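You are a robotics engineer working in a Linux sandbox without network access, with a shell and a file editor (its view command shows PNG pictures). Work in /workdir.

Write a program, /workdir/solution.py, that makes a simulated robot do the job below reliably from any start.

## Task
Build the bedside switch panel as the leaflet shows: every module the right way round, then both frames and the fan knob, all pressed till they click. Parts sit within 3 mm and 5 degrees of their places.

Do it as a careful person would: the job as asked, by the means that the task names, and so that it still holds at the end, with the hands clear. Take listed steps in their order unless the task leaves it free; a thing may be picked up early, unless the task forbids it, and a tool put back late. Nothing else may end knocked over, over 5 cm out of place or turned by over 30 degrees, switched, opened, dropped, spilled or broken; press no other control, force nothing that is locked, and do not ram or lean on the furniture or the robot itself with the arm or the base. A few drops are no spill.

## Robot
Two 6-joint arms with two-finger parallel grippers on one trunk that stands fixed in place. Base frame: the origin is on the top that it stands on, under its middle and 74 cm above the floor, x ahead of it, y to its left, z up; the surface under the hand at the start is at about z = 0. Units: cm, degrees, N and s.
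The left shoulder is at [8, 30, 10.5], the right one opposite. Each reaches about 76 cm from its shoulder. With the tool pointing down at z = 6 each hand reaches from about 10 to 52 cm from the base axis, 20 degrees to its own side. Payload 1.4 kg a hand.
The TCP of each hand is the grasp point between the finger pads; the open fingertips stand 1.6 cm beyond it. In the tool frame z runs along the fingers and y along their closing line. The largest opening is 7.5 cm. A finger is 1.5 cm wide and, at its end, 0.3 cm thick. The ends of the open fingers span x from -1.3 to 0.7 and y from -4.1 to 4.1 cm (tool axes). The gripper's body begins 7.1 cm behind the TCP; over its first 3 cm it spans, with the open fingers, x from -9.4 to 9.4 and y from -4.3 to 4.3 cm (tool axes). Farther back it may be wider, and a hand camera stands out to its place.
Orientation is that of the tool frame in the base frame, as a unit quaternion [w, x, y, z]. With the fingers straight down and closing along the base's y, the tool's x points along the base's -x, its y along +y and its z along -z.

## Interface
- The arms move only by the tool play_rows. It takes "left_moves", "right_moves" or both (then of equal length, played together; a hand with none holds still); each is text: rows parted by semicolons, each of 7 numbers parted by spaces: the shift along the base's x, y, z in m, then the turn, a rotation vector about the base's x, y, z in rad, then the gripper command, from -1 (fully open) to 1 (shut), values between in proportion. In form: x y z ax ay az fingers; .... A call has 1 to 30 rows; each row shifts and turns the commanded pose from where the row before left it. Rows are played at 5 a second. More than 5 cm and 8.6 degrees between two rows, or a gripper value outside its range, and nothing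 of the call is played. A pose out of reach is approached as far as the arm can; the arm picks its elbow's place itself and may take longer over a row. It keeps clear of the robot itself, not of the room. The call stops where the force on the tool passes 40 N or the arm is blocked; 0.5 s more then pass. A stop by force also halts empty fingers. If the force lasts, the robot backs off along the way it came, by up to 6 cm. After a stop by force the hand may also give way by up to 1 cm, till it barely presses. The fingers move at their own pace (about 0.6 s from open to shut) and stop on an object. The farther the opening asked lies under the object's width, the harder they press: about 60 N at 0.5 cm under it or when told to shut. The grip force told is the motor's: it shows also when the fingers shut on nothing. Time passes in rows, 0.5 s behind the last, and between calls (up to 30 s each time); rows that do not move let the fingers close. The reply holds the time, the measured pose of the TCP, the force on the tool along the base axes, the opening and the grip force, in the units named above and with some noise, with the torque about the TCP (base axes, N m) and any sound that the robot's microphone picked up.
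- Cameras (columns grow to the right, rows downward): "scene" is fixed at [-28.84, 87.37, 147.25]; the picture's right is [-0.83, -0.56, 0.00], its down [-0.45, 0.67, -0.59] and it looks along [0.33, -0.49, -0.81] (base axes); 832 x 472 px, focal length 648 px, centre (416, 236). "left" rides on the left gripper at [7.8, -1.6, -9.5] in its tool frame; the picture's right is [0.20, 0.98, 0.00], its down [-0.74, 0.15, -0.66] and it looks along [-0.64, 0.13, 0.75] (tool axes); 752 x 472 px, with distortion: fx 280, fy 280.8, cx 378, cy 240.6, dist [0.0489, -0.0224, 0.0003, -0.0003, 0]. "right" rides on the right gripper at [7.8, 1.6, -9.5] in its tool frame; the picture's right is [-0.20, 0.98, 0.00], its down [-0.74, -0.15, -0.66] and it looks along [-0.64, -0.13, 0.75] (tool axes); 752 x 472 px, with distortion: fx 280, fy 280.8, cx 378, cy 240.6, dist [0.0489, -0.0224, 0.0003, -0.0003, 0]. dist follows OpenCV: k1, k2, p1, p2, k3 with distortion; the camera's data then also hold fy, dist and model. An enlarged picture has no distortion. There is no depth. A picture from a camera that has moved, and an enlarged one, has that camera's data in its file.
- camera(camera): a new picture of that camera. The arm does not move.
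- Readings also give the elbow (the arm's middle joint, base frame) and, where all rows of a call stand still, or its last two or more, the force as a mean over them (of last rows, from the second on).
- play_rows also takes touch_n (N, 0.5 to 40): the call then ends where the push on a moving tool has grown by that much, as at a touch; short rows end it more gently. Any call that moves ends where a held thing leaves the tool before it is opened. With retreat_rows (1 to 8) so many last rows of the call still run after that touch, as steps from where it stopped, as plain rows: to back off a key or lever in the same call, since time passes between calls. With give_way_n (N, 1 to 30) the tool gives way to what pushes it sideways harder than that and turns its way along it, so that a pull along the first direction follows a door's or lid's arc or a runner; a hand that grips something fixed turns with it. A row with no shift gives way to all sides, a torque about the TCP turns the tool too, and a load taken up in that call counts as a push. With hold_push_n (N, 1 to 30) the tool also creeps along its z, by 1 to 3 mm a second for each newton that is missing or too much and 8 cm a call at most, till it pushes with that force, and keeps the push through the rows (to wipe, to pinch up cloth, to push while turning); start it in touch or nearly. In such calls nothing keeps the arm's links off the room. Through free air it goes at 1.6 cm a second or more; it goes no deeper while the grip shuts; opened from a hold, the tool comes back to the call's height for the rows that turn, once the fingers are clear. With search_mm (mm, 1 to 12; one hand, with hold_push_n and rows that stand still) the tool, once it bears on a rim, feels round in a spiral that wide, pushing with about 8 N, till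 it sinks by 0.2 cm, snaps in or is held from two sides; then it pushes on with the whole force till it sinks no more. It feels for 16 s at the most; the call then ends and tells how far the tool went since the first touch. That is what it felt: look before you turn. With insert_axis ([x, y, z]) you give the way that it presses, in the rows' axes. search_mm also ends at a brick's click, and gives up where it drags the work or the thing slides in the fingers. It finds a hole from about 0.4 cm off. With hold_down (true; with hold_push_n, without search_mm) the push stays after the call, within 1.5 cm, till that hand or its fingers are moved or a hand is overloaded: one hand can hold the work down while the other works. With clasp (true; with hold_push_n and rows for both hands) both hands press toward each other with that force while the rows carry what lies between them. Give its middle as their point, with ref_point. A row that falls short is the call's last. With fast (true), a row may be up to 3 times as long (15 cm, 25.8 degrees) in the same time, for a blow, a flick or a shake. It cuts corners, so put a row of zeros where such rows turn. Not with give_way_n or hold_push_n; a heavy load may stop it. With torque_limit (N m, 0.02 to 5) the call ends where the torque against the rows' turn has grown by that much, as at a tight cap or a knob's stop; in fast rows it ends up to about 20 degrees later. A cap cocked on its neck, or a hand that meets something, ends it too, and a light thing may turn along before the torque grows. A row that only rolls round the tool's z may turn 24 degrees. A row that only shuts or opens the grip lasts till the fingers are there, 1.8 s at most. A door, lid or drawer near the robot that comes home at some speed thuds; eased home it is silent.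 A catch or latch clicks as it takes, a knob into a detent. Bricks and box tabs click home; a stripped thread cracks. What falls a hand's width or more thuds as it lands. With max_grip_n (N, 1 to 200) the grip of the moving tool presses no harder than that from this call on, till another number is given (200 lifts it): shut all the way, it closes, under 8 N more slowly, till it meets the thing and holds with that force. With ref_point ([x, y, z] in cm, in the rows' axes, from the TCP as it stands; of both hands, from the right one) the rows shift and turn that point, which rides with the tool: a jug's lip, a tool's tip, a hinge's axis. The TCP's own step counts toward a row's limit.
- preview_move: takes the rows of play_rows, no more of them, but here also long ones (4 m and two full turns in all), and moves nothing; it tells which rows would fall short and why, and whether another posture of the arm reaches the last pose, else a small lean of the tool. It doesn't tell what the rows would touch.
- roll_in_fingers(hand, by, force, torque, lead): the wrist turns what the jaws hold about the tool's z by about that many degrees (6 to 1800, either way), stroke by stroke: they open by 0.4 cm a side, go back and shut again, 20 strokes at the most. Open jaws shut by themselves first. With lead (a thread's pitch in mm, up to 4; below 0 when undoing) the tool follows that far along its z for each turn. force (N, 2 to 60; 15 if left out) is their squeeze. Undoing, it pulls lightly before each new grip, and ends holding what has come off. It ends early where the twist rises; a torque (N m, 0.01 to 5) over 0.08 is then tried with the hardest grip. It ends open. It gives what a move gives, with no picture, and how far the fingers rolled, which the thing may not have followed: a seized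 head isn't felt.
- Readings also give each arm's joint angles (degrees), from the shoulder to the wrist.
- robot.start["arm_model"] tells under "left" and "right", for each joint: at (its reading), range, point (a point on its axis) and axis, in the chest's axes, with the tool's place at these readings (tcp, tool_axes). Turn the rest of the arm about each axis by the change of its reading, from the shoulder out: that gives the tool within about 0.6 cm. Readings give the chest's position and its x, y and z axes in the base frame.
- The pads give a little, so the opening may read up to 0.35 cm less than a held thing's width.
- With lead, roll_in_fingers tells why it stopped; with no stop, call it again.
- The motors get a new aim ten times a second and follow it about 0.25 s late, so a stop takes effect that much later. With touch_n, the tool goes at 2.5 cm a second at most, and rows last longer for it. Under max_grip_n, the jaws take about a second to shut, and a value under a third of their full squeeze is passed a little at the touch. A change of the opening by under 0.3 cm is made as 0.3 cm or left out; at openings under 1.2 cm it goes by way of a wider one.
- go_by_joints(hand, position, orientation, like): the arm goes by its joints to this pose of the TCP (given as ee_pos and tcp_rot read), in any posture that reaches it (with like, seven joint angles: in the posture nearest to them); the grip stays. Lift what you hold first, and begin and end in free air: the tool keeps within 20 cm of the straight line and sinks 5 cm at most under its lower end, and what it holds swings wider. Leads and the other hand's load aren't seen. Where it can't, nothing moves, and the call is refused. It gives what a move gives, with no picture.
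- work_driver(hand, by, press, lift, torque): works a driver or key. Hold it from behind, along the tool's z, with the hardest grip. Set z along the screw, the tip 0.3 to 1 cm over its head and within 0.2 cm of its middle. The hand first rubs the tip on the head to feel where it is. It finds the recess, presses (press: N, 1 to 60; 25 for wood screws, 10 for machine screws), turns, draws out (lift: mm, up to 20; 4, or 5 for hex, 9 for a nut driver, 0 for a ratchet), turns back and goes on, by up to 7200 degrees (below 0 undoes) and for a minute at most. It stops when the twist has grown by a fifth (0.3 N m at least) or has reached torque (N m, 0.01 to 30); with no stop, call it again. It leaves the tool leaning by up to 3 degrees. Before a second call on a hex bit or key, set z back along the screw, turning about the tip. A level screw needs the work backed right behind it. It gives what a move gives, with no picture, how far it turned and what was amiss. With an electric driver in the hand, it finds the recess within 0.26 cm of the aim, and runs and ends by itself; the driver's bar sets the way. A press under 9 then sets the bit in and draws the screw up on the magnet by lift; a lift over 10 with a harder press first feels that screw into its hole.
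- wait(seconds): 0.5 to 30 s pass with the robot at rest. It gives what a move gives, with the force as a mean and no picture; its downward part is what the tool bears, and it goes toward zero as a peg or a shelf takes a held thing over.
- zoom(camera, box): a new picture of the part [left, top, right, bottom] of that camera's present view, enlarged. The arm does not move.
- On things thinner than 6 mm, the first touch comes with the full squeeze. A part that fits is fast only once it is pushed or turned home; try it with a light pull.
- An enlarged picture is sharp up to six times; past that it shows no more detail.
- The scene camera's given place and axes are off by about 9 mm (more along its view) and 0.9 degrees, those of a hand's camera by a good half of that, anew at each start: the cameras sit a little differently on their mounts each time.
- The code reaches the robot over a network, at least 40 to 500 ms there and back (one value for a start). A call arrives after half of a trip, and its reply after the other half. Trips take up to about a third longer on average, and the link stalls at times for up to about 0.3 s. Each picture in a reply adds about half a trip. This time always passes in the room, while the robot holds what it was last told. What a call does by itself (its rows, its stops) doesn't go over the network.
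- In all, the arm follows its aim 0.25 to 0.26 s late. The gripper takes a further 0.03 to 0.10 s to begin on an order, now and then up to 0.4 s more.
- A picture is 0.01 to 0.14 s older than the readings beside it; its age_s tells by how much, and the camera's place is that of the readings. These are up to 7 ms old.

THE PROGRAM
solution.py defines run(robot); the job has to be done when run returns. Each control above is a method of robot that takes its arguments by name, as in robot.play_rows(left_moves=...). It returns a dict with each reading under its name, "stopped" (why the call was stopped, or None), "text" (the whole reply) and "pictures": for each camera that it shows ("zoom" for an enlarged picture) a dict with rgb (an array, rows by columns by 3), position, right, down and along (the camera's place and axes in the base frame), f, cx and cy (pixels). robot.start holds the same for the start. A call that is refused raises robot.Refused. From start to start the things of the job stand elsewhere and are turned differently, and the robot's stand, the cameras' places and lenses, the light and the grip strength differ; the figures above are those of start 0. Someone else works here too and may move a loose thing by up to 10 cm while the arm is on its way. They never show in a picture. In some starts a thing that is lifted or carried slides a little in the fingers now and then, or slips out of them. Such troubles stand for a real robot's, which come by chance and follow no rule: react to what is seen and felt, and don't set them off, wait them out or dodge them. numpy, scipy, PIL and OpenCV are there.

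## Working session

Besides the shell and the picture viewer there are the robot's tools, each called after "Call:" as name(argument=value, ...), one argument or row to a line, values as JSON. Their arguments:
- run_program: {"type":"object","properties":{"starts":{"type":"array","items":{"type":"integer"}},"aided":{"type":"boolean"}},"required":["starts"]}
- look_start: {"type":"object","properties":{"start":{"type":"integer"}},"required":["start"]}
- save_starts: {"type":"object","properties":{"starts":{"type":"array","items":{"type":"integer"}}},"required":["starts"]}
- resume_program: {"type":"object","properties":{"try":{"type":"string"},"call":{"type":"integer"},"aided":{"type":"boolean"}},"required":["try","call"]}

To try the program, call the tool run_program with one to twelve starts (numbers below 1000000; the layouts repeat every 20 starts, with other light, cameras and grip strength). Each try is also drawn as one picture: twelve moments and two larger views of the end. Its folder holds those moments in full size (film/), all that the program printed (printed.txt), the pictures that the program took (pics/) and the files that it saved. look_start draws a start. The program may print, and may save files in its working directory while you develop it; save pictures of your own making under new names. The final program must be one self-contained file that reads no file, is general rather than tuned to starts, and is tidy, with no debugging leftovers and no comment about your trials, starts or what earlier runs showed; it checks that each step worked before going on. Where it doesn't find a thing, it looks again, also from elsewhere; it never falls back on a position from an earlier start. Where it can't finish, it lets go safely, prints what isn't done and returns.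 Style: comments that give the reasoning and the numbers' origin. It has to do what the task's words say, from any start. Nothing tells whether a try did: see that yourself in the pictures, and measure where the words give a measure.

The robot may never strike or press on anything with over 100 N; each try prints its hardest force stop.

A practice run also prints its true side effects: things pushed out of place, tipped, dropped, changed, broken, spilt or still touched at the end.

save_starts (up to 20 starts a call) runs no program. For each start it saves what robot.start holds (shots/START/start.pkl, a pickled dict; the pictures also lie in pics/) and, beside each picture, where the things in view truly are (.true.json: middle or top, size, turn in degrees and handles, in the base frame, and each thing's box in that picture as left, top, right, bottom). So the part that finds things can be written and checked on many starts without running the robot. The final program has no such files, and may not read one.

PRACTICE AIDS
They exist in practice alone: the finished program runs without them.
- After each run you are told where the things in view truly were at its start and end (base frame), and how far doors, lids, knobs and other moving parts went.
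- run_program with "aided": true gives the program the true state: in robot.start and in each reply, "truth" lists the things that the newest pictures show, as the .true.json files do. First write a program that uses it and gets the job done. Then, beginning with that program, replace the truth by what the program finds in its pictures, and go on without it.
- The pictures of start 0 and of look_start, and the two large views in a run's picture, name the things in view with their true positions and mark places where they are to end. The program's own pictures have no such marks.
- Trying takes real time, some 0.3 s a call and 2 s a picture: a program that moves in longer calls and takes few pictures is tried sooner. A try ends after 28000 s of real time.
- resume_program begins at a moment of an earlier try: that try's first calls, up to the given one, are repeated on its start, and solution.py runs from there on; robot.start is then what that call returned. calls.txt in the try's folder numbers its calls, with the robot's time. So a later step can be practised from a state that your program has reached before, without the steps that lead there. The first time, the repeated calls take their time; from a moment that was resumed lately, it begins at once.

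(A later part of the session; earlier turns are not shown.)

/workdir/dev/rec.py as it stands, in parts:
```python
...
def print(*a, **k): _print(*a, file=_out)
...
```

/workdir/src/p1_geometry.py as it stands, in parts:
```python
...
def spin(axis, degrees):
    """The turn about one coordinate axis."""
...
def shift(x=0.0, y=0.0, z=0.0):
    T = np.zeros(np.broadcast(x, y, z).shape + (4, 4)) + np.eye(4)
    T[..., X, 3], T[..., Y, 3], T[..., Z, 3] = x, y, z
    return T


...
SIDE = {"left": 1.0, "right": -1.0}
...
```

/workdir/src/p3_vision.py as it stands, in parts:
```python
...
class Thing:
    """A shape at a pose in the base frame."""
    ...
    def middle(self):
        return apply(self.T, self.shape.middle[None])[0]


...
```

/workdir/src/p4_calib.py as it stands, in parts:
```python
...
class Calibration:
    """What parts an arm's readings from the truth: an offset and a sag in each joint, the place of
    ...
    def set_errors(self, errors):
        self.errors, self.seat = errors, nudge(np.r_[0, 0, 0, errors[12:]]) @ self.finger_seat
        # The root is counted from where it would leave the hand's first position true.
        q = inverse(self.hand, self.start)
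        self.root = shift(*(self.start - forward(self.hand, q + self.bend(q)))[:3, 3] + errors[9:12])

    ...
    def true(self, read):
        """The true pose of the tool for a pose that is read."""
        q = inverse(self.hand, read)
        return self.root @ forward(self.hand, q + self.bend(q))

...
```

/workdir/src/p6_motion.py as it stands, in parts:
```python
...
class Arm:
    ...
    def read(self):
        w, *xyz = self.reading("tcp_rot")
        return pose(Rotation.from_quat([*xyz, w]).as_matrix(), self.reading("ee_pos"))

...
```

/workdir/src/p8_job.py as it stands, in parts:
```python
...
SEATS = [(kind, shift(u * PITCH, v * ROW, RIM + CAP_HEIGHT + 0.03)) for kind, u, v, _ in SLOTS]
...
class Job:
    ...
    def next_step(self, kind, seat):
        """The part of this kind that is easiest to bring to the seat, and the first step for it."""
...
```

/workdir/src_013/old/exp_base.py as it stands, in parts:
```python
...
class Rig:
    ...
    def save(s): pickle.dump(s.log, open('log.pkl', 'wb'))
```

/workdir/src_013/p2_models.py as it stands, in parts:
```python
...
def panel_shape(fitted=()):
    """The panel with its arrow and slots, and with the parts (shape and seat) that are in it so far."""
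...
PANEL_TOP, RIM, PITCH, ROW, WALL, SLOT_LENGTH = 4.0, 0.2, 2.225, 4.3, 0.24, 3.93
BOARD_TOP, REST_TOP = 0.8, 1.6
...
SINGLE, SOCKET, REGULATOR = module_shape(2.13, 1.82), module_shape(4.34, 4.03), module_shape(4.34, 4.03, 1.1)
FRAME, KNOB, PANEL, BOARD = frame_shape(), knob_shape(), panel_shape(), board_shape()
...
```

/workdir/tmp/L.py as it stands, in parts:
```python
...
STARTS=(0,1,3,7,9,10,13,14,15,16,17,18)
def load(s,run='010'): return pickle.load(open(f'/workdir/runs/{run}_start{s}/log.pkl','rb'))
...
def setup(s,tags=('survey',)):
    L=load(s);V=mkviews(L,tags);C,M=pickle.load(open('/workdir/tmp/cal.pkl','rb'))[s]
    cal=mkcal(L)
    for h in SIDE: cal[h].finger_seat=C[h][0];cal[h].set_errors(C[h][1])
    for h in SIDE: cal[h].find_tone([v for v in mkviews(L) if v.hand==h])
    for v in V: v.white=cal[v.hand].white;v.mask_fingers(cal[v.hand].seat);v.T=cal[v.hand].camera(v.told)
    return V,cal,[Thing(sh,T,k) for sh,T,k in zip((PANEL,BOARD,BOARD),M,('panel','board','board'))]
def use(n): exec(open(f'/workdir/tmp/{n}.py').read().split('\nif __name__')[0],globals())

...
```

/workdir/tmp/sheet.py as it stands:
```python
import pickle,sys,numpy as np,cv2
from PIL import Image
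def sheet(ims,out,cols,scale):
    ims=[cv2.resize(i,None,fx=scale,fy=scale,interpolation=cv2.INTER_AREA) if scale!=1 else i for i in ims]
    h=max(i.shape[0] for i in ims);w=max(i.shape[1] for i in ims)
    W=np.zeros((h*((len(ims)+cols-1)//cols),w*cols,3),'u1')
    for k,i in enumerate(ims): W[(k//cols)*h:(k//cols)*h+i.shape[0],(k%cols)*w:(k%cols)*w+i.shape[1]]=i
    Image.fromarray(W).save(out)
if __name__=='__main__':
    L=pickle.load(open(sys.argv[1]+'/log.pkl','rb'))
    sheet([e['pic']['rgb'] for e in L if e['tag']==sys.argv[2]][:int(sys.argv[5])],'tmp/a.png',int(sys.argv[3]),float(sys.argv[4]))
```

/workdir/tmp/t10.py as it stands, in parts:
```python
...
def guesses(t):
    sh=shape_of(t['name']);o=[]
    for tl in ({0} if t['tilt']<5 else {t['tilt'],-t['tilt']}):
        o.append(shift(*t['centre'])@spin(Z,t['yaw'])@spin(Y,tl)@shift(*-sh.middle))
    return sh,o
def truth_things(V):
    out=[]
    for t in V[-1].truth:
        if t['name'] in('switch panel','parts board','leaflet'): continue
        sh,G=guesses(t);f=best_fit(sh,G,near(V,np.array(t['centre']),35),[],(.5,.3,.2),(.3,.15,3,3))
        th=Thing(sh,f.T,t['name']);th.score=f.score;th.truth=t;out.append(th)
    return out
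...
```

```bash
cd /workdir; cat src/p5*.py dev/hooks.py dev/rec.py dev/resume.py; cat tmp/t11.py; cat tmp/L.py
```

```text
# ---------------------------------------------------------------- finding the parts

class Kind:
    """A kind of part: its shape, the colour of its cap and the marks on its face.

    A colour is three logarithms against the table's white: brightness, red over blue, and green
    over these two. A mark is x, y, width, length, and how much lighter it is than the face.
    """

    def __init__(self, shape, colour, marks=(), turns=(0, 180)):
        self.shape, self.colour, self.marks, self.turns = shape, np.array(colour), marks, turns


# Colours and marks are measured in close pictures of the parts.
SWITCH_MARKS = [(0, 1.43, 1.25, 0.56, 1.0), (0, -0.9, 1.5, 0.55, 0.3)]
QUARTERS = (0, 90, 180, 270)
KINDS = {
    "lamp": Kind(SINGLE, (-1.9, 0.1, 0.05), SWITCH_MARKS),
    "privacy": Kind(SINGLE, (-1.1, 1.6, -0.45), SWITCH_MARKS),
    "service": Kind(SINGLE, (-1.0, -0.65, 0.9), SWITCH_MARKS),
    "charger": Kind(SINGLE, (-0.7, -1.35, 0.05), [(0, 1.44, 1.55, 0.7, -1.0), (0, 0.32, 1.55, 0.7, -1.0),
                                                  (0, -1.2, 1.2, 0.55, 0.4)]),
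    "blank": Kind(SINGLE, (0.0, 0.0, 0.0)),
    "socket": Kind(SOCKET, (-0.08, 0.23, 0.07), [(0, 1.12, 0.7, 0.7, -1.0), (-1.06, -1.0, 0.53, 0.53, -1.0),
                                                 (1.06, -1.0, 0.53, 0.53, -1.0)], QUARTERS),
    "regulator": Kind(REGULATOR, (-0.5, -0.1, 0.0), [(0, 1.9, 2.65, 0.42, 1.0)], QUARTERS),
    "frame": Kind(FRAME, (-2.0, 0.3, 0.08)),
    "knob": Kind(KNOB, (0.0, 0.0, 0.0), turns=range(0, 360, 15)),
}
BODY_COLOUR = np.array([-0.85, -0.13, 0.0])
SIDES_OF_TABLE = {"left": ((2, -4), (54, 54)), "right": ((2, -54), (54, 4))}  # as far as the arms can take things


def lay(shape, turn):
    """The pose in which a shape, turned so, lies on the plane z = 0 with its middle over the origin."""
    return shift(*-apply(turn, shape.middle[None])[0, :2], -apply(turn, shape.corners)[:, Z].min()) @ turn


def ways_to_lie(shape, fallen):
    """The turns in which a shape lies still, but for half turns about its own z."""
    if shape is FRAME:
        return [np.eye(4)]
    if shape is KNOB:
        return [np.eye(4)] + [spin(Y, 90)] * fallen
    on_side = [spin(Y, LYING)] * (fallen or shape is SINGLE)
    return [np.eye(4)] + on_side + [spin(X, ON_END), spin(Y, 180)] * fallen


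def colour_on_top(thing, corners, views, others):
    """The colour of the face of one of a thing's boxes that looks up, or None if no view shows it."""
    axis = np.abs(thing.T[Z, :3]).argmax()
    ranges = [np.linspace(low + 0.25, high - 0.25, 5) for low, high in corners.T]
    ranges[axis] = corners[int(thing.T[Z, axis] > 0), axis]
    points = apply(thing.T, np.stack(np.meshgrid(*ranges), -1).reshape(-1, 3))
    samples = np.concatenate([(view.sample(view.project(points)) / view.white)[view.shows(points, [thing, *others])]
                              for view in views])
    if len(samples) < 8:
        return None
    red, green, blue = np.log(samples).T
    return np.median([(red + green + blue) / 3, red - blue, green - (red + blue) / 2], axis=1)


def colour_misfit(seen, colour):
    """How far a colour is from the expected one, in units of its spread.

    A face in shadow is lit by the boards alone: up to a unit darker, and yellower with that.
    """
    if seen is None:
        return 0.0
    shade = np.clip(colour[0] - seen[0], 0, 1.2)
    spread = np.array([0.3, 0.1, 0.05]) + np.abs(colour) * [0.05, 0.2, 0.15] + 0.08 * (colour[0] < -1.5)
    return np.linalg.norm([*(seen - colour - shade * np.array([-1, 0.3, 0.08])) / spread, shade])


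def read_mark(part, views, others):
    """Turns a part's pose so that its mark points along y, and notes whether that is sure."""
    kind = KINDS[part.kind]
    if not kind.marks:
        part.sure = True
        return
    half = part.shape.boxes[0, 1, :2] - 0.1
    face = np.stack([*np.meshgrid(*(np.linspace(-h, h, int(h / 0.05)) for h in half)), np.zeros((half[::-1] / 0.05).astype(int))], -1)
    evidence = np.zeros(len(kind.turns))
    for view in views:
        eye = apply(inv(part.T), view.T[None, :3, 3])[0]
        detail = view.focal[0] * eye[Z] / (eye @ eye)  # pixels per cm on the face, where it is foreshortened most
        points = apply(part.T, face.reshape(-1, 3))
        shown = view.shows(points, [part, *others]).reshape(face.shape[:2]).astype(float)
        if detail < 3 or shown.mean() < 0.6:
            continue

        def local(values):
            """Without what changes slowly, as shadows do."""
            around = ndimage.gaussian_filter(values * shown, 5) / (ndimage.gaussian_filter(shown, 5) + 1e-6)
            return (values - around) * shown

        seen = local(np.log(view.sample(view.project(points))).mean(-1).reshape(shown.shape))
        for k, turn in enumerate(kind.turns):
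            x, y, _ = np.moveaxis(apply(spin(Z, -turn), face), -1, 0)
            marks = local(sum(light * ((abs(x - mx) < width / 2) & (abs(y - my) < length / 2))
                              for mx, my, width, length, light in kind.marks))
            evidence[k] += min(1, detail / 10) * (seen * marks).sum() / (np.linalg.norm(seen) * np.linalg.norm(marks) + 1e-6)
    second, best = np.argsort(evidence)[-2:]
    lead = evidence[best] - evidence[second]
    if lead > (0.3 if part.sure else 0.05):
        part.T, part.sure = part.T @ spin(Z, kind.turns[best]), lead > 0.3


def floor_at(points, bases):
    """The height of the table, or of the board or panel on it, under each point."""
    height = np.zeros(len(points))
    for base in bases:
        inside = (np.abs(apply(inv(base.T), points)[:, :2]) < base.shape.boxes[0, 1, :2]).all(1)
        height = np.maximum(height, inside * base.T[Z, 3])
    return height


def refit(shape, T, views, others, bases, reaches, along, turn):
    """Fits a loose part that lies about at T: flat on its floor, or else leaning over that floor's edge."""
    points = apply(T, shape.points)
    floors = floor_at(points, bases)
    found = fit(shape, T, views, others, reaches, slack_of(T, along, 0.1, 0.4, turn))
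    if np.ptp(floors) > 0:
        middle = points.mean(0)
        base = max(bases, key=lambda base: floor_at(points, [base]).mean())
        out = apply(inv(base.T), middle[None])[0, :2] / base.shape.boxes[0, 1, :2]
        axis = np.abs(out).argmax()
        edge = np.cross(UP, base.T[:3, axis] * np.sign(out[axis]))
        # A part of 2 to 3 cm on a step of 0.8 cm leans by up to some 35 degrees.
        for lean in (0, 10, 20, 30):
            leaning = shift(*middle) @ nudge(np.r_[0, 0, 0, lean * edge]) @ shift(*-middle) @ T
            points = apply(leaning, shape.points)
            leaning = shift(z=(floor_at(points, bases) - points[:, Z]).max()) @ leaning
            other = fit(shape, leaning, views, others, (reaches[0], *reaches), slack_of(leaning, along + 0.2, 0.3, 6, turn + 3))
            if other.score > found.score + 0.03:
                found = other
    return found


def overlap(a, b):
    """Whether two things would lie in each other."""
    def within(inner, outer):
        points = apply(inv(outer.T) @ inner.T, 0.8 * inner.shape.points + 0.2 * inner.shape.middle)
        if inner.shape is FRAME:
            points = apply(inv(outer.T) @ inner.T, inner.shape.points)
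        return ((points > outer.shape.boxes[:, :1]) & (points < outer.shape.boxes[:, 1:])).all(-1).any()

    distance = np.linalg.norm(a.middle - b.middle)
    return distance < a.shape.radius + b.shape.radius and (distance < 1.5 or within(a, b) or within(b, a))


def colour_misfits(thing, names, views, others):
    """How badly a thing's colours go with each of the named kinds."""
    cap, body = thing.shape.boxes[0], thing.shape.boxes[1]
    module = thing.shape not in (FRAME, KNOB)
    grey = colour_misfit(colour_on_top(thing, body, views, others), BODY_COLOUR) if module and thing.T[Z, Z] < 0.7 else 0.0
    seen = colour_on_top(thing, cap, views, others)
    return np.hypot([3.0 if seen is None else colour_misfit(seen, KINDS[name].colour) for name in names], grey)


def agreement(thing, views, others):
    """How well a thing's edges show, each view being allowed the millimetre that it may be off."""
    slack = np.diag(np.square([0.1] * 3 + [0.5] * 3))
    fits = [fit(thing.shape, thing.T, [view], others, (0.25,), slack) for view in views]
    return sum(found.score * found.count for found in fits) / (sum(found.count for found in fits) + 20)


def candidates(views, area, wanted, known, bases, fallen):
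    """Things in an area that may be of the wanted kinds (a list), each with its merit.

    With `fallen` it also tries the ways and places in which only a part that fell would lie.
    """
    for shape in (FRAME, SOCKET, SINGLE, KNOB):
        names = sorted({name for name in wanted if np.array_equal(KINDS[name].shape.boxes[0], shape.boxes[0])})
        floors = [REST_TOP] * (shape is FRAME) + [0, BOARD_TOP] * (fallen or shape is not FRAME) + [PANEL_TOP] * fallen
        for turn, floor in itertools.product(ways_to_lie(shape, fallen) if names else (), floors):
            span = 360 if abs(turn[Z, Z]) < 0.5 else {SOCKET: 90, KNOB: 1}.get(shape, 180)
            yaws = np.arange(0, span, 15 / shape.radius)  # steps that move its corners by a quarter of a cm
            tries = 5 + 2 * sum(map(wanted.count, names))
            for T in search(shape, shift(z=floor) @ lay(shape, turn), views, area, yaws, 0.15, 120):
                thing = Thing(shape, T)
                close = near(views, thing.middle, 36)
                if (not close or floor not in (REST_TOP, *floor_at(apply(T, shape.corners), bases))
                        or any(overlap(thing, other) for other in known)
                        or colour_misfits(thing, names, close, known).min() > 7):
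                    continue
                thing.T = refit(shape, T, close, known, bases, (0.5, 0.3, 0.2), 0.3, 4).T
                score = agreement(thing, close, known)
                for name, misfit in zip(names, colour_misfits(thing, names, close, known)):
                    yield score - 0.04 * misfit, Thing(KINDS[name].shape, thing.T, name)
                tries -= 1
                if not tries:
                    break


def find_parts(views, hands, wanted, known, bases, fallen, refuted):
    """Finds as many as it can of the wanted kinds of part on these hands' sides, clear of the known things.

    A find counts for less each time that a close look has refuted one like it.
    """
    def doubts(part):
        return sum(other.kind == part.kind and np.linalg.norm(other.middle - part.middle) < 0.7
                   and other.T[:3, Z] @ part.T[:3, Z] > 0.95 for other in refuted)

    options = [(merit - 0.12 * doubts(part), part) for hand in hands
               for merit, part in candidates(views, SIDES_OF_TABLE[hand], wanted, known, bases, fallen)]
    parts, wanted = [], list(wanted)
    for merit, part in sorted(options, key=lambda option: -option[0]):
        # Parts reach 0.45 to 0.75; grain, shadows and other things' edges about 0.25.
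        if merit > 0.32 and part.kind in wanted and not any(overlap(part, other) for other in parts):
            wanted.remove(part.kind)
            part.merit = merit
            parts.append(part)
    for part in parts:
        read_mark(part, near(views, part.middle, 36), [other for other in parts + known if other is not part])
    return parts

def _note(self, what, *a):
    R = self.link.robot
    if what in ("again", "hand", "panel"):
        view, kind, found, before, *more = a
        print("  #%d %s %.2f %d" % (R.n, what, found.score, found.count), gap(before, found.T), *[np.array(m) for m in more])
        LOG[-1].setdefault("things", []).append((kind, found.T)); LOG[-1]["view"] = view.T
        LOG[-1].setdefault("before", []).append(before); LOG[-1]["fitted"] = len(self.fitted)
    elif what == "off":
        print("  off", a[0], self.link.sounds)
    elif what == "step":
        kind, part, step = a
        ln = lambda T: round(np.degrees(np.arctan2(-T[2, 0], -T[2, 2])))
        if step is None: print("STEP", kind, "none"); return
        print("STEP #%d t%.0f" % (R.n, self.link.reading["time"]), kind, "(%s)" % part.kind, step.arm.hand, "IN" if step.last else "via", ln(part.T @ step.grasp), ln(step.place @ step.grasp), "w%.1f" % step.width, "sure" if part.sure else "?", part.middle, step.place[:3, 3], "c%.1f" % step.cost, flush=True)
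        STATES[R.n] = dump_state(self)
Job.note = _note
STATES = {}
def dump_state(job):
    return dict(cal={h: (a.calibration.start, a.calibration.told_seat, a.calibration.finger_seat, a.calibration.errors.copy(), (a.calibration.white, a.calibration.blur), a.grip, a.width) for h, a in job.arms.items()},
                working=job.working and job.working.hand, panel=job.panel.T, boards={h: b.T for h, b in job.boards.items()},
                parts=[(p.kind, p.T, p.sure) for p in job.parts], done=len(job.fitted))
def load_state(job, S):
    for h, a in job.arms.items():
        start, told, seat, errors, white, a.grip, a.width = S["cal"][h]
        c = a.calibration = Calibration(h, start, told); c.finger_seat, (c.white, c.blur) = seat, white; c.set_errors(errors)
    job.working = job.arms.get(S["working"])
    job.fitted = [(KINDS[k].shape, s) for k, s in SEATS[:S["done"]]]; job.open_seats = SEATS[S["done"]:]
    job.panel = Thing(panel_shape(job.fitted), S["panel"], "panel"); job.boards = {h: Thing(BOARD, T, "board") for h, T in S["boards"].items()}
    job.parts = []
    for k, T, sure in S["parts"]:
        p = Thing(KINDS[k].shape, T, k); p.sure = sure; job.parts.append(p)
_add = Job.add_parts
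def _add_parts(self, views, hands, fallen):
    t0 = time.process_time(); _add(self, views, hands, fallen)
    print("SURVEY #%d" % self.link.robot.n, list(hands), fallen, "%.0fs" % (time.process_time() - t0), "panel", self.panel.T[:2, 3], round(heading(self.panel.T[:3, 0]), 1), "missing", self.missing())
    print("   ", " ".join("%s%.2f(%.0f,%.0f,t%.0f)" % (p.kind[:2], getattr(p, "merit", 0), *p.middle[:2], np.degrees(np.arccos(min(1, p.T[2, 2])))) for p in self.parts))
    pics = [e for e in LOG if e["name"] == "camera" and e["kw"]["camera"] != "scene"][-len(views):]
    for e, v in zip(pics, views): e["view"] = v.T; e["tag"] = "survey"; e["things"] = [(p.kind, p.T) for p in self.parts] + [("panel", self.panel.T)]; e["fitted"] = len(self.fitted)
Job.add_parts = _add_parts
_cal = calibrate
def calibrate(c, v):
    r = _cal(c, v)
    m, ag = getattr(calibrate, "info", ([], []))
    print("CALIB", r is not None, len(m), [ag.count(h) for h in SIDE], np.sort(m)[::-1][:4])
    return r
_run = run
def run(robot):
    R = Rec(robot)
    try:
        _run(R)
    except Exception:
        traceback.print_exc(file=_out); _print("CRASH")
    print("CPU %.0f" % time.process_time())
    pickle.dump(dict(log=LOG, start=R.start, states=STATES), open("log.pkl", "wb"))


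# ---- dev only
import pickle, time, traceback, os
np.set_printoptions(precision=2, suppress=True, linewidth=200)
LOG = []
_out = open("dev.txt", "w", buffering=1); _print = print
def print(*a, **k): _print(*a, file=_out)
def _light(r):
    r = {k: v for k, v in r.items() if k != "text" or "heard" in r}
    if r.get("pictures"): r["pictures"] = {c: {k: v for k, v in p.items() if k != "rgb"} for c, p in r["pictures"].items()}
    return r
class Rec:
    def __init__(self, robot):
        self._r, self.start, self.n, self.truth, self.tag = robot, robot.start, 0, robot.start.get("truth"), ""
        self.Refused = robot.Refused
        self.last = robot.start
        self.loud = False
    def __getattr__(self, name):
        f = getattr(self._r, name)
        def call(**kw):
            r = f(**kw); self.n += 1
            if r.get("truth"): self.truth = r["truth"]
            if "left_ee_pos" in r: self.last = r
            opts = " ".join("%s=%s" % (k[:5], v if not k.endswith("moves") else v.count(";") + 1) for k, v in kw.items() if k != "insert_axis")
            LOG.append(dict(n=self.n, name=name, kw=kw, tag=self.tag, reply=_light(r), read=_light(self.last)))
            if name not in ("camera", "zoom"):
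                h = "left" if "left_moves" in kw or kw.get("hand") == "left" else "right"
                extra = {k: v for k, v in r.items() if k not in self.start and k not in ("text", "stopped", "truth") and not k.startswith(("stop", "left joints", "right joints", "left_mean", "right_mean"))}
                if self.loud or r["stopped"] or extra:
                    print("    #%d t%.0f" % (self.n, r["time"]), opts, "p", r[h + "_ee_pos"], "F", r[h + "_wrist_force"], "w", r[h + "_grip_width"], r[h + "_grip_force"], (r["stopped"] or "").replace("stopped in ", "").replace(" hand", "")[:60], " ".join("%s: %s" % (k[-20:], str(v)[:70]) for k, v in extra.items()))
            return r
        return call

def _run(R):
    name, n = open("/workdir/dev/resume.txt").read().split()
    D = pickle.load(open("/workdir/runs/%s/log.pkl" % name, "rb"))
    R.n = int(n); R.loud = True
    R.start = dict(R.start); now = dict(R.start); R.start["pictures"] = D["start"]["pictures"]
    job = Job(R); load_state(job, D["states"][int(n)])
    if "left_ee_pos" not in now: job.link.reading = [e for e in D["log"] if e["n"] == int(n)][0]["read"]
    job.first_survey = lambda: True
    job.build(); job.clear_hands(); print("open", [k for k, _ in job.open_seats])
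exec(open('/workdir/tmp/L.py').read());use('t10')
class FA:
    def __init__(s,h,c): s.hand,s.calibration=h,c
KIND={'lamp switch':'lamp','fan regulator':'regulator','privacy switch':'privacy','charger module':'charger','service switch':'service','blank module':'blank','socket module':'socket','cover frame':'frame','fan knob':'knob'}
if __name__=='__main__':
  for s in STARTS:
    V,cal,M=setup(s);P=truth_things(V);arms=[FA(h,cal[h]) for h in SIDE];t0=time.time()
    for p in P: p.kind=KIND[p.kind]
    jobs=[(k,shift(u*PITCH,v*ROW,1.2)) for k,u,v,w in SLOTS]+[('frame',shift(0,v*ROW,1.0)) for v in (1,-1)]+[('knob',shift(0,ROW,3.1))]
    todo=list(P);out=[];n=0
    for k,g in jobs:
        G=M[0].T@g;goals=[G@spin(Z,a) for a in {'blank':(0,180),'frame':(0,180),'knob':range(0,360,15)}.get(k,(0,))]
        c=[p for p in todo if p.kind==k]
        if not c: continue
        p=min(c,key=lambda p:np.linalg.norm(p.middle-G[:3,3]));todo.remove(p);txt=k[:3]+':'
        for it in range(6):
            gr=Ground([o for o in M+P if o is not p]);st=plan(arms,gr,p,goals)
            if st is None: st=plan(arms,gr,p,goals,True);txt+='*'
            if st is None: txt+='FAIL';p.T=G;break
            ln=lambda T:np.degrees(np.arctan2(-T[2,0],-T[2,2]))
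            txt+='%s(%d,%d)'%(st.arm.hand[0],round(ln(p.T@st.grasp)),round(ln(st.place@st.grasp)))+('' if st.last else '@%d,%d '%tuple(st.place[:2,3]));p.T=st.place;n+=1
            if st.last: break
        out.append(txt)
    print(s,n,'%.0fs'%(time.time()-t0),' | '.join(out))
import glob,pickle,time,sys,os
for _f in sorted(glob.glob('/workdir/src/p[0-9]*.py')): exec(compile(open(_f).read(),_f,'exec'))
sys.path.insert(0,'/workdir/tmp')
from sheet import sheet
np.set_printoptions(precision=2, suppress=True, linewidth=200)
def draw(view,things,im=None,col=(0,255,0),z=1,others=None):
    if im is None: im=cv2.resize((255*(view.rgb/255.)**0.7).astype('u1'),None,fx=z,fy=z,interpolation=cv2.INTER_CUBIC)
    for t in things:
        i=edges_in_sight(view,t,[o for o in (things if others is None else others) if o is not t])
        for p in (view.project(apply(t.T,t.shape.points[i]))+.5)*z: cv2.circle(im,(int(p[0]),int(p[1])),1,col,-1)
    return im
STARTS=(0,1,3,7,9,10,13,14,15,16,17,18)
def load(s,run='010'): return pickle.load(open(f'/workdir/runs/{run}_start{s}/log.pkl','rb'))
def read_pose(r,h):
    q=r[h+'_tcp_rot'];return pose(Rotation.from_quat([*q[1:],q[0]]).as_matrix(),r[h+'_ee_pos'])
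def mkviews(L,tags=('survey',)):
    V=[]
    for e in L:
        if e['tag'] in tags:
            v=View(e['pic'],e['cam'],e['read'][e['cam']+'_grip_width']);v.truth=e['truth'];v.tag=e['tag'];v.read=e['read'];V.append(v)
    return V
def mkcal(L):
    return {h:Calibration(h,tool_pose((39.8,29.7*SIDE[h],11.5),0),inv(read_pose(e['read'],h))@View(e['pic'],h,0).told) for h in SIDE for e in [[e for e in L if e['cam']==h][0]]}
def setup(s,tags=('survey',)):
    L=load(s);V=mkviews(L,tags);C,M=pickle.load(open('/workdir/tmp/cal.pkl','rb'))[s]
    cal=mkcal(L)
    for h in SIDE: cal[h].finger_seat=C[h][0];cal[h].set_errors(C[h][1])
    for h in SIDE: cal[h].find_tone([v for v in mkviews(L) if v.hand==h])
    for v in V: v.white=cal[v.hand].white;v.mask_fingers(cal[v.hand].seat);v.T=cal[v.hand].camera(v.told)
    return V,cal,[Thing(sh,T,k) for sh,T,k in zip((PANEL,BOARD,BOARD),M,('panel','board','board'))]
def use(n): exec(open(f'/workdir/tmp/{n}.py').read().split('\nif __name__')[0],globals())

def loadrun(run):
    from PIL import Image
    D=pickle.load(open(f'/workdir/runs/{run}/log.pkl','rb'))
    class P(dict):
        def __missing__(s,k):
            if k=='rgb': return np.array(Image.open(s['file']).convert('RGB'))
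            raise KeyError(k)
    for e in D['log']:
        for c,p in list((e['reply'].get('pictures') or {}).items()):
            e['reply']['pictures'][c]=P(p,file=f"/workdir/runs/{run}/pics/{e['n']:03d}_{c}.png")
    return D
```

```bash
cd /workdir; export OMP_NUM_THREADS=1; sed -i 's/def __init__(s,h,c): s.hand,s.calibration=h,c/def __init__(s,h,c): s.hand,s.calibration,s.barred=h,c,[]/' tmp/t11.py; time timeout 550 python3 tmp/t11.py; cat runs/013_start0/dev.txt 2>/dev/null | tail -5; ls runs/013_start0; tail -3 runs/013_start0/printed.txt
```

```text
0 24 16s reg:r(14,15) | lam:l(1,0) | lam:r(47,49)@16,-1 l(46,-40)@20,15 l(0,0) | pri:*l(-1,0)@25,27 l(46,-40)@20,15 l(5,5) | lam:r(-2,-1)@34,-23 r(46,-40)@35,-18 r(10,10) | bla:l(47,-40)@20,15 l(0,0) | ser:l(53,-35)@20,15 l(0,0) | cha:l(41,-35)@26,28 l(0,0) | lam:l(47,-40)@33,36 l(0,0) | soc:l(-1,0)@35,28 l(0,0) | fra:l(5,5) | fra:r(10,10) | kno:l(16,15)
1 24 16s reg:r(-1,0) | lam:l(51,-40)@18,19 l(5,5) | lam:r(2,1)@35,-18 r(51,-35)@35,-16 r(10,10) | pri:*l(-1,0)@14,14 l(-36,50)@13,8 r(0,0) | lam:r(33,34)@36,-29 r(-36,50)@35,-16 r(0,0) | bla:*l(0,0)@32,15 r(51,-35)@34,15 l(5,5) | ser:r(0,0) | cha:l(-3,-1)@25,24 l(46,-40)@25,23 l(0,0) | lam:l(5,5) | soc:l(5,5) | fra:r(4,5) | fra:l(5,5) | kno:r(6,-5)
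3 23 14s reg:r(0,0) | lam:r(1,4)@35,-24 r(46,-40)@34,-30 r(0,0) | lam:l(5,4)@18,12 l(-31,55)@18,9 r(0,0) | pri:*l(0,0)@15,13 l(-31,55)@18,9 r(0,0) | lam:r(-32,55)@34,-30 r(0,0) | bla:l(6,5) | ser:*r(0,0)@23,-29 r(46,-40)@25,-30 r(0,0) | cha:l(-38,50)@18,9 r(0,0) | lam:l(0,0) | soc:l(0,0) | fra:r(-2,0) | fra:l(1,0) | kno:r(21,-5)
7 18 8s reg:r(4,5) | lam:*FAIL | lam:l(46,-40)@35,26 l(10,10) | pri:l(51,-35)@14,12 r(5,5) | lam:r(46,-40)@34,-25 r(0,0) | bla:l(5,5) | ser:r(-6,-6)@31,-20 r(46,-40)@34,-25 r(0,0) | cha:l(47,-40)@25,18 l(0,0) | lam:r(-2,0) | soc:l(10,10) | fra:l(15,15) | fra:r(-2,0) | kno:r(-7,15)
9 19 9s reg:r(14,15) | lam:l(-3,-24)@16,40 l(41,-45)@16,42 l(0,0) | lam:l(15,15) | pri:l(0,0) | lam:r(3,4)@34,-25 r(-36,50)@19,-5 l(5,5) | bla:l(41,-45)@26,33 l(0,0) | ser:*FAIL | cha:l(48,-40)@26,33 l(0,0) | lam:l(-28,60)@35,-8 l(-5,-5) | soc:l(0,0) | fra:r(16,15) | fra:l(0,0) | kno:l(4,0)
10 20 11s reg:r(0,0) | lam:r(46,-35)@35,-32 r(0,0) | lam:r(46,-40)@20,-8 r(0,0) | pri:*l(0,0)@20,0 r(0,0) | lam:l(6,5) | bla:r(9,10) | ser:r(46,-40)@31,-33 r(0,0) | cha:l(3,4)@24,12 r(46,-40)@20,-8 r(0,0) | lam:r(-32,55)@36,-36 r(5,5) | soc:l(15,15) | fra:l(10,10) | fra:r(4,5) | kno:r(-2,0)
13 15 4s reg:r(-1,0) | lam:r(41,-45)@25,-38 r(0,0) | lam:r(4,4)@25,-24 r(46,-40)@24,-30 r(0,0) | pri:l(-1,-1)@15,16 r(51,-35)@25,-23 r(0,0) | lam:r(-4,-5) | bla:l(9,5) | ser:*FAIL | lam:l(1,0) | soc:l(-2,0) | fra:r(0,0) | fra:l(4,5) | kno:*FAIL
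14 19 9s reg:r(15,15) | lam:l(-1,-1)@20,12 r(51,-35)@12,13 l(0,0) | lam:r(0,1)@33,-14 l(46,-40)@21,13 l(0,0) | pri:l(-1,0) | lam:l(4,5) | bla:l(5,5) | ser:r(2,0) | cha:l(-38,50)@29,28 l(0,0) | lam:r(47,-40)@26,-20 r(5,5) | soc:l(8,10) | fra:l(1,0) | fra:r(5,5) | kno:l(0,0)
15 20 10s reg:r(-20,-20) | lam:r(2,1)@12,7 r(51,-35)@11,13 r(5,5) | lam:*FAIL | pri:*FAIL | lam:r(-2,-1)@30,-34 r(-36,50)@30,-28 r(0,0) | bla:l(53,-35)@12,9 r(0,0) | ser:r(-2,-1)@30,-34 r(-36,50)@30,-28 r(0,0) | cha:l(4,5) | lam:r(2,1)@24,-37 r(46,-40)@26,-36 r(0,0) | soc:l(17,15) | fra:l(16,15) | fra:r(0,0) | kno:r(1,0)
16 14 5s reg:r(16,15) | lam:l(0,0) | lam:l(0,0) | pri:l(-1,0) | lam:r(10,10) | bla:l(0,0) | ser:*FAIL | cha:*l(-1,0)@32,20 l(46,-40)@25,28 l(0,0) | lam:r(4,5) | soc:l(-1,0) | fra:l(0,0) | fra:r(10,10) | kno:l(3,0)
17 18 8s reg:r(0,0)@34,-26 r(5,5) | lam:r(-3,-1)@35,-19 r(46,-40)@34,-25 r(5,5) | lam:l(-1,0) | pri:*FAIL | lam:r(-1,0) | bla:l(34,-30)@43,11 l(0,0) | ser:r(47,-40)@25,-24 r(5,5) | cha:l(46,-40)@26,24 l(0,0) | soc:l(0,0)@16,11 r(0,0) | fra:r(5,5) | fra:l(5,5) | kno:r(-6,-5)
18 25 19s reg:r(10,10) | lam:l(5,5) | lam:r(1,1)@36,-15 r(46,-40)@19,-11 l(0,0) | pri:*l(-2,0)@15,14 l(46,-40)@17,14 l(10,10) | lam:*r(-2,0)@34,-14 r(51,-35)@36,-18 r(5,5) | bla:l(48,49)@17,13 l(-31,55)@18,10 l(0,0) | ser:r(10,10) | cha:l(-2,-1)@24,30 l(46,-40)@25,29 l(0,0) | lam:l(-3,-1)@34,39 l(46,-40)@35,37 l(0,0) | soc:l(1,0) | fra:r(16,15) | fra:l(0,0) | kno:l(-4,-5)
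calls.txt
film
film.png
log.pkl
pics
printed.txt
solution.py
    #721 t1179 left_=1 p [36.96, 4.17, 7.66] F [-2.5, 4.0, 14.9] w 2.62 60.2  heard: snap
  off [-0.15  0.2  -0.34 -0.35 -0.01 -0.04] snap
All modules, both frames and the knob clicked in.
real	2m12.903s
user	2m11.309s
sys	0m1.448s
```

```bash
cd /workdir; cat tmp/t10.py | head -40; cat tmp/J.py; ls shots/0 shots/0/pics; python3 -c "
import json;d=json.load(open('shots/7/pics/000_scene.true.json'));print(json.dumps(d)[:2500])"
```

```text
exec(open('/workdir/tmp/L.py').read());use('t4')
def shape_of(n): return {'socket module':SOCKET,'fan regulator':REGULATOR,'cover frame':FRAME,'fan knob':KNOB}.get(n,SINGLE)
def guesses(t):
    sh=shape_of(t['name']);o=[]
    for tl in ({0} if t['tilt']<5 else {t['tilt'],-t['tilt']}):
        o.append(shift(*t['centre'])@spin(Z,t['yaw'])@spin(Y,tl)@shift(*-sh.middle))
    return sh,o
def truth_things(V):
    out=[]
    for t in V[-1].truth:
        if t['name'] in('switch panel','parts board','leaflet'): continue
        sh,G=guesses(t);f=best_fit(sh,G,near(V,np.array(t['centre']),35),[],(.5,.3,.2),(.3,.15,3,3))
        th=Thing(sh,f.T,t['name']);th.score=f.score;th.truth=t;out.append(th)
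    return out
if __name__=='__main__':
  rows={}
  for s in STARTS:
    V,cal,M=setup(s,('survey','close'));P=truth_things([v for v in V if v.tag=='survey'])
    print(s,' '.join('%s:%d:%.2f'%(p.kind[:3],p.truth['tilt'],p.score) for p in P))
    for v in V:
        if v.tag!='close': continue
        for p in P:
            if np.linalg.norm(p.middle-v.T[:3,3])>26: continue
            oth=[o for o in P+M if o is not p]
            f=fit(p.shape,p.T,[v],oth,(.4,.25,.15,.1),slack_of(p.T,.2,.05,.5 if p.truth['tilt'] in(0,86) else 3,2))
            if f.score<.6 or f.count<50: continue
            t=Thing(p.shape,f.T);Pw,n,d,i,sl=matches(v,t,oth,.12);r=d-(v.project(Pw)*n).sum(1);q=p.shape.points[i];a=abs(p.shape.along[i]);sc=np.linalg.norm(sl[:,:3],axis=1)
            sx,sy=np.sign(q[:,0]),np.sign(q[:,1])
            if p.shape is FRAME:
                outer=(abs(q[:,0])>7.79)|(abs(q[:,1])>2.89);J=np.c_[outer*sx*sl[:,0]/2,outer*sy*sl[:,1]/2,~outer*sx*sl[:,0]/2,~outer*sy*sl[:,1]/2,-1.*(q[:,2]<-FRAME_HEIGHT+.01)*sl[:,2]]
            elif p.shape is KNOB: J=np.c_[(q[:,:2]*sl[:,:2]).sum(1)/KNOB_RADIUS*(q[:,2]==0),(q[:,:2]*sl[:,:2]).sum(1)/KNOB_RADIUS*(q[:,2]<0),-1.*(q[:,2]<-KNOB_HEIGHT+.01)*sl[:,2]]
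            else:
                cap=q[:,2]>-CAP_HEIGHT-.001;J=np.c_[cap*sx*sl[:,0]/2,cap*sy*sl[:,1]/2,-1.*(abs(q[:,2]+CAP_HEIGHT)<.001)*sl[:,2],~cap*sx*sl[:,0]/2,~cap*sy*sl[:,1]/2,-1.*(q[:,2]<-MODULE_HEIGHT+.01)*sl[:,2]]
            R=np.c_[sl,J,r]/sc[:,None];R*=(1/(1+(R[:,-1:]/.04)**2))**.5
            Lp=np.linalg.cholesky(inv(slack_of(p.T,1,.1,.5 if p.truth['tilt']==0 else 2,5))).T*.1
            R=np.r_[R,np.c_[Lp,np.zeros((6,R.shape[1]-7)),-Lp@gap(p.T,f.T)]]
            R=R[:,6:]-R[:,:6]@np.linalg.lstsq(R[:,:6],R[:,6:],rcond=None)[0];rows.setdefault(p.kind if p.shape is not SINGLE else 'single',[]).append(R)
  for k,R in rows.items():
    A=np.concatenate(R);print(k,len(R),np.linalg.lstsq(A[:,:-1],A[:,-1],rcond=None)[0].round(3).tolist())
exec(open('/workdir/tmp/L.py').read())
_h=open('/workdir/dev/hooks.py').read();exec(_h[_h.index('def dump_state'):_h.index('_add = Job')])
class Fake:
    def __init__(s,start): s.start=start
def job_at(D,n):
    job=Job(Fake(D['start']));load_state(job,D['states'][n]);job.link.reading=[e for e in D['log'] if e['n']==n][0]['read'];return job
shots/0:
pics
start.pkl

shots/0/pics:
000_left.json
000_left.png
000_left.true.json
000_right.json
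000_right.png
000_right.true.json
000_scene.json
000_scene.png
000_scene.true.json
{"time_s": 0.0, "things": [{"name": "switch panel", "centre": [31.6, -5.5, 2.1], "size": [20.0, 19.0, 4.2], "yaw": -93.0, "tilt": 0, "foot_top_z": [0.0, 4.2], "box": [351, 204, 461, 309]}, {"name": "lamp switch", "centre": [26.7, -40.7, 2.5], "size": [2.2, 4.5, 3.3], "yaw": -86.0, "tilt": 0, "foot_top_z": [0.8, 4.1], "box": [480, 158, 501, 177]}, {"name": "lamp switch", "centre": [34.6, 27.5, 1.8], "size": [2.2, 4.5, 3.3], "yaw": 51.0, "tilt": 86, "foot_top_z": [0.7, 3.0], "box": [279, 347, 304, 377]}, {"name": "fan regulator", "centre": [33.3, -40.7, 3.0], "size": [4.4, 4.5, 4.4], "yaw": -102.0, "tilt": 0, "foot_top_z": [0.8, 5.2], "box": [454, 146, 479, 171]}, {"name": "privacy switch", "centre": [28.8, 18.6, 1.8], "size": [2.2, 4.5, 3.3], "yaw": -8.0, "tilt": 86, "foot_top_z": [0.7, 3.0], "box": [332, 337, 348, 356]}, {"name": "lamp switch", "centre": [25.0, 12.7, 1.8], "size": [2.2, 4.5, 3.3], "yaw": 127.0, "tilt": 86, "foot_top_z": [0.7, 3.0], "box": [380, 316, 391, 336]}, {"name": "charger module", "centre": [24.5, 28.6, 1.8], "size": [2.2, 4.5, 3.3], "yaw": 51.0, "tilt": 86, "foot_top_z": [0.7, 3.0], "box": [321, 375, 346, 406]}, {"name": "service switch", "centre": [23.6, -33.4, 1.8], "size": [2.2, 4.5, 3.3], "yaw": -141.0, "tilt": 86, "foot_top_z": [0.7, 3.0], "box": [479, 182, 498, 201]}, {"name": "blank module", "centre": [33.9, 11.0, 2.5], "size": [2.2, 4.5, 3.3], "yaw": -90.0, "tilt": 0, "foot_top_z": [0.8, 4.1]}, {"name": "lamp switch", "centre": [38.2, -29.1, 1.8], "size": [2.2, 4.5, 3.3], "yaw": -4.0, "tilt": 86, "foot_top_z": [0.7, 3.0], "box": [415, 173, 436, 192]}, {"name": "socket module", "centre": [33.9, 18.2, 2.5], "size": [4.4, 4.5, 3.3], "yaw": -90.0, "tilt": 0, "foot_top_z":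 [0.8, 4.1], "box": [306, 320, 334, 343]}, {"name": "cover frame", "centre": [43.4, 18.5, 2.1], "size": [15.6, 5.8, 1.0], "yaw": -90.0, "tilt": 0, "foot_top_z": [1.6, 2.6], "box": [245, 284, 301, 345]}, {"name": "cover frame", "centre": [43.7, -32.6, 2.1], "size": [15.6, 5.8, 1.0], "yaw": -86.0, "tilt": 0, "foot_top_z": [1.6, 2.6], "box": [387, 144, 437, 189]}, {"name": "fan knob", "centre": [22.9, -22.2, 1.5], "size": [2.8, 2.8, 1.8], "yaw": 42.0, "tilt": 29, "foot_top_z": [-0.3, 3.2], "box": [464, 215, 477, 229]}, {"name": "parts board", "centre": [35.2, -33.1, 0.8], "size": [22.0, 26.0, 1.6], "yaw": -86.0, "tilt": 0, "foot_top_z": [0.0, 1.6], "box": [375, 141, 511, 226]}, {"name": "parts board", "centre": [34.9, 18.5, 0.8], "size": [22.0, 26.0, 1.6], "yaw": 
```

```bash
cd /workdir; cat > tmp/ps.py <<'EOF'
# planning-only simulation of the whole job on truth layouts
exec(open('/workdir/tmp/L.py').read());use('t10')
import json
KIND={'lamp switch':'lamp','fan regulator':'regulator','privacy switch':'privacy','charger module':'charger','service switch':'service','blank module':'blank','socket module':'socket','cover frame':'frame','fan knob':'knob'}
class FA:
    def __init__(s,h,c): s.hand,s.calibration,s.barred,s.part=h,c,[],None
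_cache={}
def world(s,seed=0):
    rng=np.random.default_rng(seed+s*100)
    cs=s if (s in STARTS and seed==0) else rng.choice(STARTS)
    f=f'/workdir/tmp/w{cs}.pkl'
    if not os.path.exists(f):
        V,cal,M=setup(cs);P=truth_things(V)
        pickle.dump(({h:(c.start,c.told_seat,c.finger_seat,c.errors) for h,c in cal.items()},[m.T for m in M],[(p.kind,p.T,p.truth['centre']) for p in P]),open(f,'wb'))
    C,M,P=pickle.load(open(f,'rb'))
    cal={}
    for h in SIDE:
        c=cal[h]=Calibration(h,*C[h][:2]);c.finger_seat=C[h][2];c.set_errors(C[h][3])
    T={}
    for cam in ('scene','left','right'):
        for t in json.load(open(f'/workdir/shots/{s}/pics/000_{cam}.true.json'))['things']: T[(t['name'],tuple(t['centre']))]=t
    fitted=pickle.load(open(f'/workdir/tmp/w{s}.pkl','rb'))[2] if os.path.exists(f'/workdir/tmp/w{s}.pkl') else []
    job=Job.__new__(Job);job.arms={h:FA(h,cal[h]) for h in SIDE};job.parts=[];job.boards={};job.fitted=[];job.refuted=[];job.open_seats=list(SEATS)
    for t in T.values():
        x,y,z=t['centre']
        if t['name']=='switch panel': job.panel=Thing(PANEL,shift(x,y,PANEL_TOP)@spin(Z,t['yaw']),'panel')
        elif t['name']=='parts board': job.boards['left' if y>0 else 'right']=Thing(BOARD,shift(x,y,BOARD_TOP)@spin(Z,t['yaw']),'board')
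        elif t['name'] in KIND:
            sh,G=guesses(t);g=G[rng.integers(len(G))]
            for k,TT,c in fitted:
                if k==t['name'] and np.linalg.norm(np.subtract(c,t['centre']))<.3: g=TT
            job.parts.append(Thing(sh,g,KIND[t['name']]))
    return job
def simulate(job,verbose=True):
    out=[];n=0;fail=0
    ln=lambda T:np.degrees(np.arctan2(-T[2,0],-T[2,2]))
    for kind,seat in SEATS:
        if not any(p.kind==kind for p in job.parts): out.append(kind[:3]+':none');continue
        txt=kind[:3]+':'
        for it in range(8):
            part,st=job.next_step(kind,seat)
            if st is None:
                part=[p for p in job.parts if p.kind==kind][0];txt+='FAIL'+str(part.middle.round(0))+'t%.0f'%np.degrees(np.arccos(min(1,part.T[2,2])));fail+=1;job.failed=getattr(job,'failed',[])+[(part,seat,list(job.parts),job.panel.shape)];break
            txt+=('[%s]'%part.kind[:3] if part.kind!=kind else '')+'%s(%d,%d)'%(st.arm.hand[0],round(ln(part.T@st.grasp)),round(ln(st.place@st.grasp)))+('' if st.width>4.4 or part.shape is not SINGLE else '*');part.T=st.place;n+=1
            if st.last: break
        else: txt+='LOOP';fail+=1
        job.parts.remove(part);job.fitted.append((part.shape,seat));job.panel.shape=panel_shape(job.fitted)
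        out.append(txt)
    return n,fail,out
if __name__=='__main__':
    seed=int(sys.argv[1])
    for s in map(int,sys.argv[2:]):
        job=world(s,seed);t0=time.time();k=len(job.parts)
        n,fail,out=simulate(job)
        print(s,k,n,'%.0fs'%(time.time()-t0),' '.join(out) if os.environ.get('V') else ' '.join(o for o in out if 'FAIL' in o or '[' in o or 'LOOP' in o or 'none' in o),flush=True)
EOF
export OMP_NUM_THREADS=1; (timeout 550 python3 tmp/ps.py 0 0 1 3 7 9 10 13 2 4 5 > tmp/o1.txt 2>&1 &  timeout 550 python3 tmp/ps.py 0 14 15 16 17 18 6 8 11 12 19 > tmp/o2.txt 2>&1; wait); cat tmp/o1.txt tmp/o2.txt
```

```text
0 13 24 32s 
1 13 21 26s 
3 13 19 28s 
7 13 20 29s 
9 13 21 27s 
10 13 20 29s 
13 11 13 11s ser:FAIL[ 16. -31.   3.]t0 cha:none lam:none kno:FAIL[ 13. -24.   2.]t0
2 13 19 18s 
4 12 15 13s lam:none
5 12 15 10s lam:none
14 12 16 13s lam:none
15 13 31 48s pri:[soc]l(7,5)[cha]l(-1,0)[fra]l(1,0)[bla]l(3,1)[bla]l(-1,-1)[bla]l(-1,-1)[bla]l(-1,-1)[bla]l(-1,-1)LOOP bla:none lam:[soc]l(0,0)[fra]l(0,0)[soc]l(0,0)[soc]l(0,0)[soc]l(0,0)[soc]l(0,0)[soc]l(0,0)[soc]l(0,0)LOOP soc:none
16 13 16 6s 
17 12 20 14s lam:none
18 12 23 29s lam:none
6 13 17 15s 
8 12 19 16s lam:none
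11 12 16 9s lam:none
12 13 22 32s 
19 12 20 22s pri:none
```

```bash
cd /workdir; python3 - <<'EOF'
import json
for s in (13,15):
    T={}
    for cam in ('scene','left','right'):
        for t in json.load(open(f'/workdir/shots/{s}/pics/000_{cam}.true.json'))['things']: T[(t['name'],tuple(t['centre']))]=t
    for t in T.values(): print(s,t['name'],t['centre'],t['yaw'],t['tilt'])
from PIL import Image
a=Image.open('shots/13/pics/000_scene.png').crop((200,100,650,472)).resize((900,744),Image.LANCZOS);b=Image.open('shots/15/pics/000_scene.png').crop((200,100,650,472)).resize((900,744),Image.LANCZOS)
c=Image.new('RGB',(1800,744));c.paste(a,(0,0));c.paste(b,(900,0));c.save('tmp/a.png')
EOF
```

```text
13 switch panel [23.1, -5.7, 2.1] 173.0 0
13 lamp switch [16.3, -37.9, 2.5] -89.0 0
13 fan regulator [24.4, -39.7, 3.0] 27.0 0
13 privacy switch [15.4, 17.1, 1.8] 106.0 86
13 lamp switch [18.1, 9.9, 1.8] -74.0 86
13 service switch [16.1, -30.9, 2.5] -89.0 0
13 blank module [24.8, 10.6, 2.5] -90.0 0
13 lamp switch [27.3, -25.8, 1.8] -13.0 86
13 socket module [24.8, 17.8, 2.5] -90.0 0
13 cover frame [34.3, 18.1, 2.1] -90.0 0
13 cover frame [33.6, -30.5, 2.1] -89.0 0
13 fan knob [13.1, -23.8, 1.7] -149.0 0
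13 parts board [25.1, -30.7, 0.8] -89.0 0
13 parts board [25.8, 18.1, 0.8] -90.0 0
13 leaflet [50.4, -8.1, 13.3] -89.0 0
15 switch panel [24.9, -10.0, 2.1] -92.0 0
15 lamp switch [22.4, -45.7, 1.8] -47.0 86
15 lamp switch [29.2, 22.2, 1.8] -11.0 86
15 fan regulator [29.3, -40.2, 3.0] -69.0 0
15 privacy switch [23.5, 14.4, 1.8] 24.0 86
15 lamp switch [18.4, 5.9, 1.8] 73.0 86
15 charger module [20.9, 20.5, 2.5] -90.0 0
15 service switch [19.8, -35.1, 1.8] 115.0 86
15 blank module [28.1, 5.3, 1.8] -7.0 86
15 lamp switch [30.4, -32.7, 1.8] -140.0 86
15 socket module [28.9, 13.2, 2.5] -90.0 0
15 cover frame [38.4, 13.5, 2.1] -90.0 0
15 cover frame [39.1, -35.7, 2.1] -89.0 0
15 fan knob [18.7, -25.6, 1.7] 43.0 0
15 parts board [30.6, -35.8, 0.8] -89.0 0
15 parts board [29.9, 13.5, 0.8] -90.0 0
```

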